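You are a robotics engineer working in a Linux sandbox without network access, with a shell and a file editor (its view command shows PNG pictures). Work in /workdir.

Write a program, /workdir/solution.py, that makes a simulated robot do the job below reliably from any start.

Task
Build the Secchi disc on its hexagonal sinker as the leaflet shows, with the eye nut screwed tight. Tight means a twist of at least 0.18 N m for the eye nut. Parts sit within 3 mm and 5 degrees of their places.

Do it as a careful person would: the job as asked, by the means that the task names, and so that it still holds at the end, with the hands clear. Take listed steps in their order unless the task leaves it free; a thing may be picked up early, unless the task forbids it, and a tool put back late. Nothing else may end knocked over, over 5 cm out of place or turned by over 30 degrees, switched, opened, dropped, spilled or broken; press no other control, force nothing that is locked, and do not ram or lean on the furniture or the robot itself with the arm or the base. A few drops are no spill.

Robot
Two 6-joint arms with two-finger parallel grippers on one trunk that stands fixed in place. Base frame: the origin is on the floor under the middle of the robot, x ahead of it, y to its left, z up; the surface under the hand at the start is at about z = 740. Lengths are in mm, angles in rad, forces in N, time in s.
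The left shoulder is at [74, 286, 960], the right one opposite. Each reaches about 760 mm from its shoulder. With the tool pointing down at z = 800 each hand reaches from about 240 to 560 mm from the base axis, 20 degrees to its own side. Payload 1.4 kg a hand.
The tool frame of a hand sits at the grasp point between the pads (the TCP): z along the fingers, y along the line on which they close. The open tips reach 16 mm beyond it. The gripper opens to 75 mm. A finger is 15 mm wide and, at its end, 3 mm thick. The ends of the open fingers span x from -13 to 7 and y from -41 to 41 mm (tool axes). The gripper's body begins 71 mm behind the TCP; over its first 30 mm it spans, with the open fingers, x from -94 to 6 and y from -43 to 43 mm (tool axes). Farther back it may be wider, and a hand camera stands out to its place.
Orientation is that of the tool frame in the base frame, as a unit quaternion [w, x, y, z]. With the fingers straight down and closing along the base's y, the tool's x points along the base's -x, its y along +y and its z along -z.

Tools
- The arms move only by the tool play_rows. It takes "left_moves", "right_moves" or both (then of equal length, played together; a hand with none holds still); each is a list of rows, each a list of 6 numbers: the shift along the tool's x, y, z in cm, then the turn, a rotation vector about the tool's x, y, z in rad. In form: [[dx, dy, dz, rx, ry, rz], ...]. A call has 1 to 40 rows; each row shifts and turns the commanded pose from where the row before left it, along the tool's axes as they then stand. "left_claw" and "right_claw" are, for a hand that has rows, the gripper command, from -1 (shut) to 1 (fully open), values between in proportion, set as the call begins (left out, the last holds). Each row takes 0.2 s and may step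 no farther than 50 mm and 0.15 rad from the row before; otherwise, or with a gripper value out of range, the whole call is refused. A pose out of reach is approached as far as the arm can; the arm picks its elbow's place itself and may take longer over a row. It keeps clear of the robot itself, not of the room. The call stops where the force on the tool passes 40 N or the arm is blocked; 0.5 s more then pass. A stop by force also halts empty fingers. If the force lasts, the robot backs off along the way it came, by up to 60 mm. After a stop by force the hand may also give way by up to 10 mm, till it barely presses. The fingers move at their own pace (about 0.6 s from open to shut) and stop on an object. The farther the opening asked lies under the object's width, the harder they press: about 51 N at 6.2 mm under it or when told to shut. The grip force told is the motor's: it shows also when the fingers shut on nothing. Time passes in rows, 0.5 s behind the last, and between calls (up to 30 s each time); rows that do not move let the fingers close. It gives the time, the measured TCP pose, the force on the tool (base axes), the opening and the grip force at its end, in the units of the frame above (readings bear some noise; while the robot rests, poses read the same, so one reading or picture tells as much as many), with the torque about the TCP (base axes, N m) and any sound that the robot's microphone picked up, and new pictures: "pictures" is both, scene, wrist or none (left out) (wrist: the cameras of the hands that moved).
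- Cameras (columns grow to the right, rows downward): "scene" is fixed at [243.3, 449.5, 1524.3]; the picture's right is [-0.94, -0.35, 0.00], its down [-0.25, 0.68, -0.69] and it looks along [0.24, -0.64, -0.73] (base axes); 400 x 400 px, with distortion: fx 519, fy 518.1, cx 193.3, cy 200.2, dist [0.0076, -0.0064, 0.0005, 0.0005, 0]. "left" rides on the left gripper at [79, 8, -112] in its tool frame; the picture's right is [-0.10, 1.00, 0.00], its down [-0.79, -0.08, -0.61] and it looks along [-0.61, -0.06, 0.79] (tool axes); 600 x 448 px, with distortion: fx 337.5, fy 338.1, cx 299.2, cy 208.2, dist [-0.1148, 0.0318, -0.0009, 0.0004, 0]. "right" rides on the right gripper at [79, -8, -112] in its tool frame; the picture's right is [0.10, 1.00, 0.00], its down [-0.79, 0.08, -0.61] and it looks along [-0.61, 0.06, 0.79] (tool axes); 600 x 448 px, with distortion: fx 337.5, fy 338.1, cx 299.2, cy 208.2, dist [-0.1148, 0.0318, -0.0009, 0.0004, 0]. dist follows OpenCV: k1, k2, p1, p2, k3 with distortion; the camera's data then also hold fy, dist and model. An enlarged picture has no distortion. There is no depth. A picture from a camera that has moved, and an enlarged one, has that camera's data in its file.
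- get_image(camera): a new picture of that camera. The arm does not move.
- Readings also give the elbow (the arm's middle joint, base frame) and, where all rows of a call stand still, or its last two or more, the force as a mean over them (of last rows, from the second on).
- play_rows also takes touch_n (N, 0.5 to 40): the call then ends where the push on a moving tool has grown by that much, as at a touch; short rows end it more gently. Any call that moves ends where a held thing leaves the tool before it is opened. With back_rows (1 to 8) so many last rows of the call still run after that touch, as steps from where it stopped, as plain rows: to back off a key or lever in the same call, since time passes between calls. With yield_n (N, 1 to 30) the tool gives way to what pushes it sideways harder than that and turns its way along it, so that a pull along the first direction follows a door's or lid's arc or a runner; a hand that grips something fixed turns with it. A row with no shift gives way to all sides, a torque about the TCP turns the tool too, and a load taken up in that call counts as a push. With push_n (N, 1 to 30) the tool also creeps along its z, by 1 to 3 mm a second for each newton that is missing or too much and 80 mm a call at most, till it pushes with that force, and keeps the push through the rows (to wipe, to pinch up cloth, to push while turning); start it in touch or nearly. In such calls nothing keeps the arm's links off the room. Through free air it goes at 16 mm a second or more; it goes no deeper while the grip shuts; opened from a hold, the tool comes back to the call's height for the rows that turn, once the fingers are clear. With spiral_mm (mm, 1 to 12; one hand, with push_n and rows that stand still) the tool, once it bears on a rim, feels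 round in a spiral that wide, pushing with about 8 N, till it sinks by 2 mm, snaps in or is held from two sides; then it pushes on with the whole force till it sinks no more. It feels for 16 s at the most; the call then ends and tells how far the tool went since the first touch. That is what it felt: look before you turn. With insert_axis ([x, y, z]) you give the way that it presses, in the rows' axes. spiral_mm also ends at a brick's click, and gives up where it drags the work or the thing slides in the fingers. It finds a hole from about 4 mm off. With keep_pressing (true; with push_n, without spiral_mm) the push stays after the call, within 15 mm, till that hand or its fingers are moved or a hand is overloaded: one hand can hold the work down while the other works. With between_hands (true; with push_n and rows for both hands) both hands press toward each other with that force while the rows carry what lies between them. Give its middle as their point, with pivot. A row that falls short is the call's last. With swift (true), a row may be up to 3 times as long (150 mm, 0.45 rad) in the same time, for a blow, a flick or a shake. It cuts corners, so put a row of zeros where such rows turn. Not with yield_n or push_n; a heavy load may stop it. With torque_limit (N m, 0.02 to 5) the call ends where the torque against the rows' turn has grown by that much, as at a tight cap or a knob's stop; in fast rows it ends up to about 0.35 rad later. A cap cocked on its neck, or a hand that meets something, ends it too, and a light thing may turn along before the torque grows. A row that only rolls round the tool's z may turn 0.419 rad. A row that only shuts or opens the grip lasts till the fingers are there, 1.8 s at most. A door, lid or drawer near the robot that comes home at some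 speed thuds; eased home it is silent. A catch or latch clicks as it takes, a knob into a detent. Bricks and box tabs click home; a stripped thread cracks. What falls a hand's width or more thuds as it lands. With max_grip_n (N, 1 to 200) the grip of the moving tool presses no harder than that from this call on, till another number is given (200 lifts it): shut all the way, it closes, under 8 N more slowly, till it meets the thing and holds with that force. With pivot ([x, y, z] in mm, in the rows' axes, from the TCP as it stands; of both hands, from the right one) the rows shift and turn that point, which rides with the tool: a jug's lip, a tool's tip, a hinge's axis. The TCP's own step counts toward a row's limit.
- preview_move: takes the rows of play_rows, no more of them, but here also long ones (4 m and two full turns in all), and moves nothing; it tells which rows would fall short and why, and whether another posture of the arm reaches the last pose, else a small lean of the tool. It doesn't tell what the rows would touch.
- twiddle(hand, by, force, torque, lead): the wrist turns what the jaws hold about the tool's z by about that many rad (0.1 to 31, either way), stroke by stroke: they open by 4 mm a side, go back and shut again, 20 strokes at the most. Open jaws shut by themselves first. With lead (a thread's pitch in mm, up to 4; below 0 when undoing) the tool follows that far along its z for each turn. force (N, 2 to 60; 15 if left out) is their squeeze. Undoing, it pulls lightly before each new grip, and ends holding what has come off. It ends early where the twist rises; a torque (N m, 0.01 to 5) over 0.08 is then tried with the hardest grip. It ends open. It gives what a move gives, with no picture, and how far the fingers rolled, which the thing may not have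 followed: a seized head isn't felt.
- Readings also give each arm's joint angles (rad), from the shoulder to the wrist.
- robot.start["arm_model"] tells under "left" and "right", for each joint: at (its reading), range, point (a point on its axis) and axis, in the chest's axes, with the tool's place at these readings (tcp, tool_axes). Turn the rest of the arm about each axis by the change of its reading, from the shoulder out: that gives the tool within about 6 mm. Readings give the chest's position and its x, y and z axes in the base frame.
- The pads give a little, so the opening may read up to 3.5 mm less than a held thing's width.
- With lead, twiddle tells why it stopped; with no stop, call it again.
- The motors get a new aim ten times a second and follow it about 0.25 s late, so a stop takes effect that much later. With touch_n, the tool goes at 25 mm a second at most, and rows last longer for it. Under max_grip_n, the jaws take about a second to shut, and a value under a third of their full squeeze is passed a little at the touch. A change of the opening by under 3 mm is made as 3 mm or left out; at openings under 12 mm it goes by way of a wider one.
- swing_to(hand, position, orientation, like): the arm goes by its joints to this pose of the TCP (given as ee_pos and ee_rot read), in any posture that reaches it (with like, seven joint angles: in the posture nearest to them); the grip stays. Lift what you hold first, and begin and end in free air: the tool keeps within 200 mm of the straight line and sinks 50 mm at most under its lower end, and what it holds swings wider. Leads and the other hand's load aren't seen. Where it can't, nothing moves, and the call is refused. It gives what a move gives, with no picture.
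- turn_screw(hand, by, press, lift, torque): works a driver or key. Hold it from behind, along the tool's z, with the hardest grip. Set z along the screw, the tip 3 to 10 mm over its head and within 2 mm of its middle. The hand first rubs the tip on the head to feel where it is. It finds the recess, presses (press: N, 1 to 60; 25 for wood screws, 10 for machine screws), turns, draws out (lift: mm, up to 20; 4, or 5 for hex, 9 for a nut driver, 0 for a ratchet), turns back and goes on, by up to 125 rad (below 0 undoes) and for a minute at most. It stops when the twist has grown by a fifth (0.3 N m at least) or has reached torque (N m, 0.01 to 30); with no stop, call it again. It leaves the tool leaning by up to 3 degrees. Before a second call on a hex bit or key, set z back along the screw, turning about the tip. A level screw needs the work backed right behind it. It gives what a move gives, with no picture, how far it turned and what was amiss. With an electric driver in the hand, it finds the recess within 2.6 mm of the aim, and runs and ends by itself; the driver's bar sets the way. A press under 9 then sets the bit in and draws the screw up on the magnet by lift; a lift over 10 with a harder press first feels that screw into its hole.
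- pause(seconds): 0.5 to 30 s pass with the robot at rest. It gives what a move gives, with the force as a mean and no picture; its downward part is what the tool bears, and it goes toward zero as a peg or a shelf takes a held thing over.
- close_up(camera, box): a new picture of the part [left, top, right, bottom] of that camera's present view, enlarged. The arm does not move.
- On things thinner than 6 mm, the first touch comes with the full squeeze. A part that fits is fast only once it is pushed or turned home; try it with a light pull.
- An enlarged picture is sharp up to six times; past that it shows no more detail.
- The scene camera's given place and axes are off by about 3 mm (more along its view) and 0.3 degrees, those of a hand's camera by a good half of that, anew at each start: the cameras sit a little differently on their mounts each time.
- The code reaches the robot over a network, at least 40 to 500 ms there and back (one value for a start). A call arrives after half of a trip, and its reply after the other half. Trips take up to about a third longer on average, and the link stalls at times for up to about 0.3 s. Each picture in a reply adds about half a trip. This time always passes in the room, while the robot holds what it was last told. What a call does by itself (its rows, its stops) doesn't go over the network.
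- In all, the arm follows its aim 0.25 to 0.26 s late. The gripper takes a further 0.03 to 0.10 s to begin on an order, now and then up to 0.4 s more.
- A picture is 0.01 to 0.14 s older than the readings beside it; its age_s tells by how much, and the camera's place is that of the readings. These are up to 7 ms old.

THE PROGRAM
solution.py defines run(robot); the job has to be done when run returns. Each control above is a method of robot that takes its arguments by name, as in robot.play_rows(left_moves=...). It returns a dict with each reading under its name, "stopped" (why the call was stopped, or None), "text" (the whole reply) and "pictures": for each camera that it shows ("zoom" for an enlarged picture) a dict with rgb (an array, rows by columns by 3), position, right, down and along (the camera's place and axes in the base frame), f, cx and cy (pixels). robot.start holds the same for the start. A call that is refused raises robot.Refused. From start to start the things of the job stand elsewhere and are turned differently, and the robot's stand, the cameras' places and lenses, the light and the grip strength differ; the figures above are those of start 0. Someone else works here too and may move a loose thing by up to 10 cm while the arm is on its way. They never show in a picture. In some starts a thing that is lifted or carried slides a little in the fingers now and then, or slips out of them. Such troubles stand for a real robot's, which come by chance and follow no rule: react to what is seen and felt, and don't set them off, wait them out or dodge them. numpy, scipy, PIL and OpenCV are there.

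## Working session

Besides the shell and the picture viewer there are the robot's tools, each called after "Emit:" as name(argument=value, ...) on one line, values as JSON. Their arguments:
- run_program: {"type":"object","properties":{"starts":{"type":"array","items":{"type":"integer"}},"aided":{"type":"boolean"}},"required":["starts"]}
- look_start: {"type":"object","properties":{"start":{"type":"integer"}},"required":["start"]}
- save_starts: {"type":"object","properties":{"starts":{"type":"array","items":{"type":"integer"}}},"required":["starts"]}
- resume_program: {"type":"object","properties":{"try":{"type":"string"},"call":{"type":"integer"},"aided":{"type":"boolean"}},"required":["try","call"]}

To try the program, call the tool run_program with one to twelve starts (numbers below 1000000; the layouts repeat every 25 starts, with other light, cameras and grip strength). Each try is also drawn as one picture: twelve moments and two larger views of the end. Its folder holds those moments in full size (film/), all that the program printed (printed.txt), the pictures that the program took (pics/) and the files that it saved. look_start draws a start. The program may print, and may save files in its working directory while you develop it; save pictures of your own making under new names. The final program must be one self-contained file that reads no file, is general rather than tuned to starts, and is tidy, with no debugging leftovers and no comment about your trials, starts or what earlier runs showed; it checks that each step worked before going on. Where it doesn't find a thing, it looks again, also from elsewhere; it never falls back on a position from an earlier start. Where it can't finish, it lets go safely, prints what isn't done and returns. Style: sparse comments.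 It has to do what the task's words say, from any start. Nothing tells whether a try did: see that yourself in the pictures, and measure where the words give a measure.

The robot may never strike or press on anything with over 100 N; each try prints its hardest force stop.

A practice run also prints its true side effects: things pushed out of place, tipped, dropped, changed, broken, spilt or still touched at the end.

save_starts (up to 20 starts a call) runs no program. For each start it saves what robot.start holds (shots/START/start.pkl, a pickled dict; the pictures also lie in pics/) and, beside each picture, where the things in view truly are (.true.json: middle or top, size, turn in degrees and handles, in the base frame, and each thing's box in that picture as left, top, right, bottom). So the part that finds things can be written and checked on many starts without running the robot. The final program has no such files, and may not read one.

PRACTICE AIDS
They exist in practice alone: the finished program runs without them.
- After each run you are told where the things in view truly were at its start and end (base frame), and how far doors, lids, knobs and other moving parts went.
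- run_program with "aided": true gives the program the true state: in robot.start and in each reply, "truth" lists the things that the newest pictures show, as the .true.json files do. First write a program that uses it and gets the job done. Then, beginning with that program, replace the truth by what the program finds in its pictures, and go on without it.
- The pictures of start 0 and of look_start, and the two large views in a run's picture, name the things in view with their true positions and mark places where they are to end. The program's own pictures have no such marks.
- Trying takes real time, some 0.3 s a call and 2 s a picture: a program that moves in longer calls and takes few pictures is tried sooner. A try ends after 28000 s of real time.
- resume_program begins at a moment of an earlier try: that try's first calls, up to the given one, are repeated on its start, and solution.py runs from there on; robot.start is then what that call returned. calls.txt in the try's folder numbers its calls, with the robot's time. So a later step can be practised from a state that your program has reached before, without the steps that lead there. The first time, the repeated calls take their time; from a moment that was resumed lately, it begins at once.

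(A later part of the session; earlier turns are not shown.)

```bash
cd /workdir && ls && cat mk.sh && cat sm.sh && wc -l dev/*.py
```

```text
__pycache__
body.py
body2.py
body3.py
body4.py
body5.py
build.sh
ct.py
dev
dims.py
dv.py
dy.py
ed.py
f1.txt
f2.txt
fake.py
gt.py
gt32.pkl
gt57.pkl
gt7.pkl
ht.py
ht2.py
kin0.py
kp.py
lay.py
m.png
m_left.png
m_right.png
m_scene.png
mc.py
mk.sh
mont.py
mt.py
mt2.py
mt3.py
nt.py
nt2.py
off.py
old
pics
reg.py
runs
sheet.py
shots
sm.sh
solution.py
sq.py
sq2.py
start0
t.py
t1.py
t2.py
t3.py
t4.py
tab.py
#!/bin/bash
# mk.sh -> dev build ;  mk.sh resume RUNDIR CALL -> dev build with a checkpoint ; mk.sh final -> stripped build
cd /workdir
M="kin cam fit shapes parts arm bench plan job"
if [ "$1" = final ]; then for m in $M; do cat dev/$m.py; done | grep -v '# dbg$' > solution.py
else for m in $M dbg; do cat dev/$m.py; done > solution.py; fi
if [ "$1" = resume ]; then python3 -c "
import pickle,base64;print('RESUME =',base64.b64encode(pickle.load(open('runs/$2/ck.pkl','rb'))[$3]))" >> solution.py; fi
python3 -c "import ast;ast.parse(open('solution.py').read())"
#!/bin/bash
# compact summary of a run's log
for r in "$@"; do echo "== $r"; grep -E 'Trying|STOPPED|SOUND|\] (try|aside|gone|STEP|sweep|lost|tight)|Not done|Secchi|Traceback|Error|hands are' $(ls runs/$r/log.txt runs/$r/printed.txt 2>/dev/null | head -1) | sed -E "s/ board .* cpu.*//; s/'//g; s/stopped in //; s/; the commanded.*//; s/ +/ /g; s/cushion, disc, cushion, collar/4/" | cut -c1-150 | head -${N:-45}; done
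  237 dev/arm.py
  249 dev/bench.py
   72 dev/cam.py
   94 dev/dbg.py
   16 dev/exp.py
  185 dev/fit.py
  500 dev/job.py
  101 dev/kin.py
  159 dev/parts.py
  228 dev/plan.py
  106 dev/shapes.py
 1947 total
```

```bash
cd /workdir && ./sm.sh 035_start235 | cut -c1-200 | head -150
```

```text
== 035_start235
[18] STEP []
[56] try [0. 0.] [ 0.36 -0.19 78.54]
[71] STEP [cushion]
[95] aside collar [-164.41 70.37 -3.45] [ 0. -0. 1.] [0.6 0.32 0.04] ERR [ 0.6 0.4 -0.4] yaw -24.0 tilt 1
[99] STEP [cushion]
[151] try [0. 0.] [ 0.34 0.28 85.64]
[164] try [-0.43 0.25] [-1.21 0.35 88.42]
[198] try [ 0.87 -0.5 ] [ 0.54 -0.68 78.48]
[212] STEP [cushion, disc]
[261] try [0. 0.] [ 0.02 -0.89 85.14]
[263] try [ 0.02 -0.89] [-0.16 -0.79 79.14]
[275] STEP [cushion, disc, cushion]
[295] STOPPED row 8 (right hand): the held thing left the tool
Trying again: the right hand was stopped on its way
[296] STEP [cushion, disc, cushion]
Trying again: there is no way to take the collar
[301] STEP [cushion, disc, cushion]
Trying again: there is no way to take the collar
[309] STEP [cushion, disc, cushion]
[336] aside cushion [-165.2 -5.07 -3.82] [-0. -0. 1.] [-0.2 -0.1 0.17] ERR [-0.2 -0.1 0.2] yaw 43.0 tilt 1
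[340] STEP [cushion, disc]
[377] aside disc [-184.31 173.85 10.18] [-0.02 -0.01 1. ] [5.4 3.73 5.07] ERR [-0.2 0.9 0.2] yaw -71.0 tilt 2
[381] STEP [cushion]
[383] gone collar ERR [ 193.5 -152.5 44.7] yaw -18.0 tilt 3
Trying again: there is no way to take the collar
[388] STEP [cushion]
[432] try [0. 0.] [ 0.17 -0.67 80.31]
[445] STEP [cushion, disc]
[486] try [0. 0.] [-0.49 0.58 85.48]
[504] try [0. 0.] [ 0.77 -0.17 87.03]
[520] try [-0.88 -0.47] [-0.89 -1.1 86.02]
[535] try [1.32 0.71] [ 2.22 0.83 87.89]
[549] try [-1.56 -0.27] [-0.07 -0.19 87.76]
[567] try [0.41 1.35] [ 0.46 1.55 85.13]
[575] try [0.46 1.55] [ 0.8 1.1 84.89]
[589] try [-2. -0.5] [-0.35 -0.21 81.95]
[602] STEP [cushion, disc, cushion]
[605] gone collar ERR [-193.6 153.9 -43.2] yaw -34.0 tilt 0
Trying again: there is no way to take the collar
[620] STEP [cushion, disc, cushion]
Trying again: there is no way to take the collar
[629] STEP [cushion, disc, cushion]
[662] aside cushion [-164.95 -4.86 -1.69] [-0. 0. 1.] [0.02 0.17 0.48] ERR [-0.9 -0.9 0.3] yaw 40.0 tilt 1
[667] STEP [cushion, disc]
[705] aside disc [-183.65 174.85 10.38] [-0.03 -0.01 1. ] [6.06 4.69 5.23] ERR [-0.6 0.9 0.4] yaw -71.0 tilt 3
```

```bash
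cd /workdir && N=200 ./sm.sh 035_start235 | tail -n +46 | cut -c1-160; ls runs/035_start235; sed -n 1,260p dev/job.py
```

```text
[705] aside disc [-183.65 174.85 10.38] [-0.03 -0.01 1. ] [6.06 4.69 5.23] ERR [-0.6 0.9 0.4] yaw -71.0 tilt 3
[709] STEP [cushion]
[711] gone collar ERR [ 191.9 -152.9 44.9] yaw -18.0 tilt 3
Trying again: there is no way to take the collar
[716] STEP [cushion]
[774] try [0. 0.] [ 0.71 -0.47 85.7 ]
[792] try [-0.32 0.38] [-0.44 -1.09 77.7 ]
[805] STEP [cushion, disc]
[851] try [0. 0.] [ 0.93 -0.15 79.57]
[862] STEP [cushion, disc, cushion]
[865] gone collar ERR [-201.2 142.2 -43. ] yaw -69.0 tilt 0
[892] STOPPED row 5 (right hand): the held thing left the tool
Trying again: the right hand was stopped on its way
[893] STEP [cushion, disc, cushion]
[954] try [0. 0.] [-0.45 -0.3 80.82]
[966] STEP [4]
[997] aside eye nut [ -89.31 -304.03 25.81] [-0.11 0.29 0.95] [0.63 0.89 0.51] ERR [-1.6 0.1 0.6] yaw -167.0 tilt 17
[1001] STEP [4]
[1043] try [0. 0.] [ 0.22 -0.41 82.86]
[1050] STEP [4, eye nut]
[1050] sweep right [ 6.45 0.45 1.69 -0.71]
[1200] STEP [4]
[1200] STEP [4, eye nut]
The Secchi disc is built and its eye nut is tight.
calls.txt
ck.pkl
film
film.png
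keep.pkl
log.txt
pics
printed.txt
solution.py


SURVEY = ((340, 190, 0.2, 0.78), (300, 60, 0, 0.75), (340, 330, -0.1, 0.7), (260, 200, 0.4, 0.6))  # x, y, yaw, least support


class Trouble(Exception):
    pass


class OutOfReach(Trouble):
    def __init__(self, text, disc_may_hinder):
        super().__init__(text)
        self.disc_may_hinder = disc_may_hinder


class Job:
    def __init__(self, robot):
        self.bench = Bench()
        self.plan = Planner(self.bench)
        self.arms = [Arm(robot, 'right'), Arm(robot, 'left')]
        self.arm, self.setbacks = None, (Trouble, robot.Refused)
        self.undoing = self.wrenched = self.tight = False

    # Moving

    def spread(self):
        for arm in sorted(self.arms, key=lambda arm: abs(arm.read[0][1])):
            arm.swing([arm.home], gap=75)

    def park(self):
        if self.arm is not None:
            self.travel(self.arm, *true_pose(self.arm.side, self.arm.home, 0, self.arm.error))
            self.arm = None

    def travel(self, arm, p, R, gap=None):
        if arm is not self.arm:
            self.park()
        self.arm = arm
        if gap is not None and abs(gap - arm.gap) > 3:
            arm.grip(gap)
        free, stops = self.plan.route(arm, p, R)
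        log('travel', arm.name, p, round(free, 1), len(stops))  # dbg
        if free < -2:
            raise Trouble('no clear way for the %s hand' % arm.name)
        sag = arm.sag() if self.bench.held is self.bench.disc else 0
        for q in stops:
            if arm.swing([q + sag], rest=1):
                raise Trouble('the %s hand was stopped on its way' % arm.name)

    def rise(self, height):
        """Goes straight up; what is on the stud is taken right off it."""
        part = self.bench.held
        if part is not None and np.linalg.norm(part.sole()[:2]) < 10:
            height = max(height, STUD_H + 20 - part.sole()[2])
        self.arm.lift(height, 10 if part is self.bench.disc else height)

    def let_go(self):
        part = self.bench.held
        R = tipped(part.R, UP) if part.R[2, 2] > 0.9 else part.R
        part.put(R, part.sole() + part.foot * R[:, 2])
        self.arm.grip(min(75, self.arm.gap + 14))

    # Looking

    def scan(self):
        """Corrects the arm by a picture, notes which parts have gone from their places and looks for missing ones."""
        arm, bench = self.arm, self.bench
        pic = arm.look()
        fit = bench.calibrate(arm, pic)
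        if fit.count > 120 and fit.support < 0.33 and bench.held is None and bench.disc.t is not None:
            arm.astray = True
            raise Trouble('the board is not where the %s hand takes it to be' % arm.name)
        for part in bench.loose():
            if part.t is not None and bench.gone(bench.cover(bench.view(arm, pic), part, part.t), part):
                log('gone', part.name, truly(self, part))  # dbg
                self.measure(part)
        for part in bench.loose():
            if part.t is None:
                self.seek(part, bench.view(arm, pic))

    def seek(self, part, view):
        """Enlarges the places of a picture where a missing part may be; with each miss, a poorer fit will do."""
        def accept(fit):
            log('spot', part.name, fit and (round(fit.support, 2), round(fit.count), fit.t, fit.R[:, 2], truly(self, part, fit)))  # dbg
            if fit is not None:
                support = max(part.sure, GOOD - 0.01 * part.misses - 0.002 * max(fit.count - 60, 0))
                if fit.meets(support, max(30, 45 - part.misses)):
                    part.put(fit.R, fit.t)
            part.misses += 1
        bench = self.bench
        if part.last_seen is not None and np.linalg.norm(part.last_seen[:2]) < 70 and view.sees(STUD_H * UP):
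            accept(bench.on_stud(self.zoom(part, (bench.top() + STUD_H + part.height) / 2 * UP, 35), part))
        for uv in bench.spots(view, part):
            if part.t is None:
                X = bench.surface(view, uv, 8)
                accept(bench.identify(self.zoom(part, X + 8 * UP, 22), part, X))

    def zoom(self, part, X, margin=10):
        view = self.arm.adopt(self.arm.zoom(X, part.size + margin))
        if self.bench.held not in (None, part):
            view.hide(self.bench.held.outline(), 4)
        return self.bench.cover(view, part, X)

    def visit(self, X, swerve=0.0, distance=330.0, arms=None):
        """Looks at X with the hand that gets there best."""
        for arm in arms or sorted(self.arms, key=lambda arm: abs(arm.bearing(X)) - 0.3 * (arm is self.arm)):
            pose = self.plan.vantage(arm, np.array(X, float), swerve * arm.side, distance)
            if pose is not None:
                self.travel(arm, *pose, gap=75)
                return self.scan()

    def survey(self, arm):
        """Lets an arm find the board and learn its own errors from it, anew."""
        self.park()
        arm.forget()
        for x, y, yaw, support in SURVEY:
            arm.swing([inverse(arm.side, np.array([x, arm.side * y, 980.0]), tool_rot(-arm.side * yaw))[0]], rest=1)
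            pic = arm.look()
            if arm.find_mount(pic) and self.bench.guess_board(arm, pic):
                if self.bench.calibrate(arm, pic, 0, support, 90).meets(support, 90):
                    break
        else:
            arm.swing([arm.home])
            raise Trouble('the board was not found')
        self.arm, arm.astray = arm, False
        self.scan()
        self.visit([0, 100 * (arm.side > 0), 0], 0.3, 270, [arm])

    def find(self, part):
        """Looks from one place after another until a part is found."""
        places = [(0, -200), (-20, -40), (-130, -120), (0, 110), (-20, -340), (-150, 100), (-170, -300), (-40, 330)]
        if part.last_seen is not None:
            places.insert(0, part.last_seen[:2])
        for swerve in (0.0, 0.5, -0.5):
            for x, y in places:
                if part.t is not None:
                    return
                self.visit([x, y, 0], swerve)
            if part.t is None and part.last_seen is not None:
                self.bench.shift_leaflet(part.last_seen)
        if part.t is None:
            raise OutOfReach('the %s was not found' % part.name, True)

    def measure(self, part):
        """Refits a lying part in an enlarged picture; if it isn't there, it counts as lost."""
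        view = self.zoom(part, part.t)
        fit = self.bench.refit(view, part)
        log('measure', part.name, round(fit.support, 2), round(fit.count), fit.t, fit.R[:, 2], round(np.degrees(yaw_of(fit.R)), 1), truly(self, part, fit))  # dbg
        keep('measure', view, part, fit)  # dbg
        if fit.support < part.sure:
            part.lose()
            return False
        part.put(fit.R, fit.t)
        return True

    def measure_held(self):
        """Refits the held part in an enlarged picture."""
        arm, part = self.arm, self.bench.held
        if arm.gap < EMPTY:
            raise Trouble('the %s slipped out' % part.name)
        view = self.zoom(part, part.t)
        fit = self.bench.refit_held(view, part)
        log('held', part.name, round(fit.support, 2), round(fit.count), (fit.t - arm.p) @ arm.R, fit.R[:, 2] @ arm.R, arm.gap, fit.t, truly(self, part, fit))  # dbg
        keep('held', view, part, fit, arm)  # dbg
        if fit.support < 0.45:
            raise Trouble('the %s is not in the fingers as it should be' % part.name)
        part.put(fit.R, fit.t, arm)

    # Handling

    def approach(self, part, onward):
        """Hovers over a part that has been measured from there; gives the grasp."""
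        measured = False
        for _ in range(6):
            self.find(part)
            g = self.plan.grasp(self.arms, part, onward)
            while g is None and self.bench.shift_leaflet(part.t):
                g = self.plan.grasp(self.arms, part, onward)
            if g is None:
                part.lose()
                raise OutOfReach('there is no way to take the %s' % part.name, np.linalg.norm(part.last_seen[:2]) < COVERED + 60)
            log('grasp', part.name, g.arm.name, round(g.merit, 1), g.p, round(wrap(heading(g.R) - g.arm.bearing(g.p)), 2), round(np.arctan2(-g.R[2, 0], -g.R[2, 2]), 2), g.gap)  # dbg
            if measured and np.linalg.norm(g.p + HOVER * UP - g.arm.p) < 15 and np.linalg.norm(rotvec(g.R @ g.arm.R.T)) < 0.2:
                return g
            self.travel(g.arm, g.p + HOVER * UP, g.R, g.gap)
            self.scan()
            measured = part.t is not None and self.measure(part)
        raise Trouble('the %s keeps moving' % part.name)

    def reach_round(self, part, g):
        """Brings the open fingers down round a part, by what the camera sees of it."""
        arm, planned, stops = g.arm, part.t, 0
        allowed = np.array([1.7, 2.5, 1.7] if g.width > 15 else [3.5, 4.0, 2.5])
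        arm.go(g.p + 14 * UP, g.R, step=8, gap=g.gap)
        arm.settle(g.p + 14 * UP, g.R, 2.0, 3.0)
        self.bench.calibrate(arm, arm.look())
        for attempt in range(6):
            if not self.measure(part) or np.linalg.norm(part.t - planned) > 6:
                raise Trouble('the %s is not where it was' % part.name)
            p = g.p + (part.t - planned) * [1, 1, 0.5]
            miss = arm.miss(p, g.R, FINGER_CORNER) @ rz(heading(g.R))
            log('miss', miss, arm.force, stops)  # dbg
            if (np.abs(miss - 0.4 * UP) < allowed + 0.15 * attempt + 1.5 * stops * UP).all():
                return
            if stops == 2:
                break
            arm.settle(p + (4 - miss[2] * (stops > 0)) * UP, g.R, 1.0, 1.8)
            stops += arm.lower(p, g.R, 3)
        raise Trouble('the fingers do not get to the %s' % part.name)

    def pick(self, part, onward):
        """Takes a part with a grasp that `onward` rates well."""
        g = self.approach(part, onward)
        arm = g.arm
        self.plan.bad_grasps.append(g)
        self.reach_round(part, g)
        arm.grip(0, part.force)
        log('gap', arm.gap, arm.reply[arm.name + '_gripper_force'], arm.p - g.p, arm.force)  # dbg
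        if not -5 < arm.gap - g.width < 3:
            arm.grip(g.gap)
            raise Trouble('the fingers missed the %s' % part.name)
        self.plan.bad_grasps.pop()
        part.put(part.R, part.t, arm)
        part.steady = self.wrenched = False
        self.rise(HOVER)
        self.measure_held()

    def carry_to_spot(self):
        """Holds the part over a place that is seen to be free; gives the pose that sets it down there."""
        arm, part = self.arm, self.bench.held
        for _ in range(3):
            pose = self.plan.spot(arm, part)
            if pose is None:
                self.measure_held()
                raise Trouble('there is no free place for the %s' % part.name)
            self.travel(arm, pose[0] + 30 * UP, pose[1])
            self.scan()
            if self.bench.room(part.outline() - 20 * UP).min() > 5:
                break
        return pose

    def set_aside(self):
        """Sets the held part down; where it stops high over the surface, another place is tried."""
        arm, part = self.arm, self.bench.held
        for last in (False, True):
            p, R = self.carry_to_spot()
            arm.settle(p + 12 * UP, R, 3, 4)
            arm.lower(p, R, 5)
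            log('aside', part.name, part.t, part.R[:, 2], arm.p - p, truly(self, part))  # dbg
            if last or floor_depth(part.outline()).min() < 6:
                break
            self.plan.bad_spots.append(part.t)
            self.rise(30)
        self.let_go()
        self.rise(HOVER)
        self.scan()
        if part.t is not None:
            self.measure(part)

    def move_aside(self, part):
```

```bash
cd /workdir && sed -n 260,500p dev/job.py
```

```text
    def move_aside(self, part):
        """Moves a part out of the way; the nut is stood up, or else laid so that it can be."""
        def onward(arm, R, hold, gap):
            tilt = standing_tilt(part, R, hold) if part is self.bench.nut else 0.0
            return -30.0 if tilt is None else -30 * tilt
        self.pick(part, onward)
        self.set_aside()

    def pose_for(self, X, R):
        """The tool's pose, near the axes R, that holds the part upright with the mouth of its hole at X."""
        part = self.bench.held
        Rh, th = part.pose
        R = tipped(R, Rh[:, 2])
        if part is self.bench.disc:
            R = rz(DISC_LEAD - wrap(2 * yaw_of(R @ Rh)) / 2) @ R
        return X - R @ part.mouth(), R

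    def aim_at_stud(self, xy, R):
        """Holds the part's mouth just over the stud."""
        arm, part = self.arm, self.bench.held
        for _ in range(3):
            arm.settle(*self.pose_for(np.r_[xy, STUD_H + 3.5], R), 0.6, 1.5, part.mouth())
            self.bench.calibrate(arm, arm.look())
            self.measure_held()
            if np.linalg.norm(part.sole()[:2] - xy) < 1.0 and part.R[2, 2] > np.cos(0.03):
                break

    def enter(self, xy, R):
        """Lowers the held part on the stud's tip; tells whether that went into the hole."""
        part = self.bench.held
        for _ in range(2):
            self.arm.lower(*self.pose_for(np.r_[xy, STUD_H - 7], R), 2.5, part.mouth())
            self.measure_held()
            log('try', xy, part.sole())  # dbg
            xy, depth = part.sole()[:2], STUD_H - part.sole()[2]
            if depth > (2.3 if part is self.bench.nut else 4.5):
                return True
            if depth < 1.8:
                break
        return False

    def thread(self):
        """Puts the held part over the stud and lowers it as far as it goes; each miss tells where the stud is not."""
        arm, part, bench = self.arm, self.bench.held, self.bench
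        _, R = self.plan.at_stud(arm, part, arm.R, part.pose, arm.gap + 14)
        if R is None:
            raise Trouble('the %s cannot be brought to the stud as it is held' % part.name)
        self.travel(arm, *self.pose_for((STUD_H + (30 if part is bench.disc else 18)) * UP, R))
        bench.calibrate(arm, arm.look())
        self.measure_held()
        places = np.mgrid[-6:6.1:0.5, -5:5.1:0.5].reshape(2, -1).T
        odds = (1 + np.square(places / [2.6, 1.9]).sum(1)) ** -3
        places = places @ rz(heading(R))[:2, :2].T

        def near(xy):
            return np.exp(-0.5 * (np.linalg.norm(places - xy, axis=1) / 1.2) ** 3)
        for _ in range(18):
            xy = max(places, key=lambda xy: near(xy) @ odds)
            self.aim_at_stud(xy, R)
            above, start = arm.aim, part.sole()[:2]
            if self.enter(xy, R):
                break
            odds *= (1 - 0.4 * near((start + xy) / 2)) * (1 - 0.5 * near(part.sole()[:2]))
            arm.send([(above[0] + 4 * UP, above[1])], step=4)
        else:
            raise Trouble('the %s does not find the stud' % part.name)
        if part is not bench.nut:
            arm.lower(*self.pose_for(np.r_[part.sole()[:2], bench.top() + 0.5], R), 7, part.mouth())
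        self.let_go()
        self.rise(max(HOVER, STUD_H + 30 - arm.p[2]))

    def inspect(self, part):
        """Measures a part that should sit on the stud; tells whether it does."""
        self.visit(part.t, 0.0, 320 if part is self.bench.disc else 240)
        return part.t is not None and self.measure(part) and self.bench.seated(part)

    def rehearse(self, part, onward):
        """Corrects the empty arm where it will thread a part that hides the board from its camera."""
        g = self.plan.grasp(self.arms, part, onward)
        R = g and self.plan.at_stud(g.arm, part, g.R, hold_of(part, g), g.gap)[1]
        if R is not None:
            p = STUD_H * UP - R @ g.R.T @ (part.sole() - g.p)
            for height in (60, 15):
                self.travel(g.arm, p + height * UP, R, 75)
                self.scan()

    def mount(self, part):
        bench = self.bench

        def onward(arm, R, hold, gap):
            return max(-60, self.plan.at_stud(arm, part, R, hold, gap)[0])
        if not bench.seated(part):
            if part is bench.disc:
                self.rehearse(part, onward)
            self.pick(part, onward)
            self.thread()
            if not self.inspect(part):
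                raise Trouble('the %s does not sit on the stud' % part.name)
        part.put(tipped(part.R, UP), (part.t[2] if part is bench.nut else bench.top() + part.foot) * UP)
        part.steady = True
        bench.stack.append(part)

    # Screwing

    def stroke(self, eye, yaw, last, lean):
        """Turns the nut on with a light grip, which gives way at the stop, and from there in small steps with a growing one."""
        arm, force = self.arm, 12
        arm.grip(0, force)
        log('stroke', arm.gap, arm.twist, arm.force)  # dbg
        while arm.twist < TIGHT:
            if arm.gap < EMPTY:
                raise Trouble('the fingers missed the eye nut')
            if yaw < last + 0.01:
                return False
            resists = arm.gap > 10 or arm.twist > 0.25
            force = max(force + 5, 22) if resists else 12
            yaw = max(yaw - (0.03 if resists else 0.35), last)
            stopped = arm.nudge(*wrench_pose(eye, yaw, lean), 0.6 if resists else 1.0, turn=0.08,
                                gap=0, max_grip_n=min(force, 50), rest=2 * resists)
            log('turn', round(yaw, 2), force, arm.twist, arm.gap, arm.force, arm.p - wrench_pose(eye, yaw, lean)[0])  # dbg
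            if stopped:
                raise Trouble('the hand was stopped while it turned the eye nut')
        return True

    def screw(self):
        bench, nut = self.bench, self.bench.nut
        sweeps = {arm: self.plan.sweep(arm, nut.t) for arm in self.arms}
        arm = max(self.arms, key=lambda arm: sweeps[arm][0] + 0.25 * (arm is self.arm))
        _, lean, first, last = sweeps[arm]
        log('sweep', arm.name, np.array(sweeps[arm]))  # dbg
        yaw, eye = (first + last) / 2, nut.t.copy()
        self.travel(arm, *wrench_pose(eye + HOVER * UP, yaw, lean), gap=WRENCH_GAP)
        bench.calibrate(arm, arm.look())
        arm.go(*wrench_pose(eye, yaw, lean), step=10)
        for count in range(24):
            arm.send([arm.reading_for(*wrench_pose(eye, a, lean)) for a in np.linspace(yaw, first, 20)[1:]], turn=0.13)
            if count % 4 == 0:
                bench.calibrate(arm, arm.look(), 0.05)
            arm.settle(*wrench_pose(eye, first, lean), 1.5, 2.0, tries=6)
            try:
                tight = self.stroke(eye, first, last, lean)
            finally:
                arm.grip(WRENCH_GAP)
            yaw, eye[2] = last, max(eye[2] - 0.6, bench.top() + nut.foot)
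            nut.put(rz(heading(arm.R)), eye.copy())
            if tight:
                break
        self.rise(HOVER)
        return tight

    def fasten(self):
        """Screws the nut on; once it has been seen again, checks that it stopped on the collar."""
        bench, nut = self.bench, self.bench.nut
        if self.wrenched:
            self.wrenched, self.tight = False, nut.sole()[2] < bench.top() + 2.5
            return
        try:
            self.wrenched = self.screw()
        except Trouble:
            nut.lose()
            raise
        finally:
            bench.stack.remove(nut)
        if not self.inspect(nut):
            raise Trouble('the eye nut is not seen on the stud')

    # The whole job

    def step(self):
        bench = self.bench
        if bench.held is not None:
            return self.set_aside()
        if bench.nut in bench.stack:
            return self.fasten()
        if self.undoing and bench.disc in bench.stack:
            return self.move_aside(bench.stack.pop())
        self.undoing = False
        for part in bench.loose() if bench.disc not in bench.stack else ():
            self.find(part)
        part = bench.next_part()
        self.find(part)
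        if part is bench.nut and not part.stands():
            return self.move_aside(part)
        if part is bench.disc:
            for other in bench.loose():
                if other is not part and np.linalg.norm(other.t[:2]) < COVERED:
                    return self.move_aside(other)
        self.mount(part)

    def back_off(self):
        if self.arm is not None:
            if self.arm.p[2] < STUD_H + 70:
                self.rise(30)
            if self.bench.held is not None and self.arm.gap < EMPTY:
                self.bench.held.lose()

    def work(self):
        self.spread()
        misses = 0
        for _ in range(40):
            try:
                for arm in self.arms[::-1]:
                    if arm.astray:
                        self.survey(arm)
                checkpoint(self)  # dbg
                self.step()
                misses = 0
            except self.setbacks as trouble:
                print('Trying again:', trouble)
                misses = misses + 1 if isinstance(trouble, OutOfReach) else 0
                self.undoing = misses == 2 and trouble.disc_may_hinder
                self.back_off()
            if self.tight or misses > 3:
                break

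    def finish(self):
        """Leaves the hands empty and clear."""
        if self.bench.held is not None:
            try:
                self.set_aside()
            except self.setbacks:
                self.back_off()
        if self.bench.held is not None:
            self.arm.lower(np.r_[self.arm.p[:2], TABLE], self.arm.R, 8)
            self.let_go()
            self.rise(HOVER)
        self.park()


def run(robot):
    job = Job(robot)
    resume(job)  # dbg
    try:
        job.work()
        job.finish()
    except job.setbacks as trouble:
        print('The hands are not clear:', trouble)
    missing = [part.name for part in job.bench.parts if part not in job.bench.stack]
    if missing:
        print('Not done: not on the sinker:', ', '.join(missing))
    print('The Secchi disc is built and its eye nut is tight.' if job.tight else 'Not done: the eye nut is not tight.')
```

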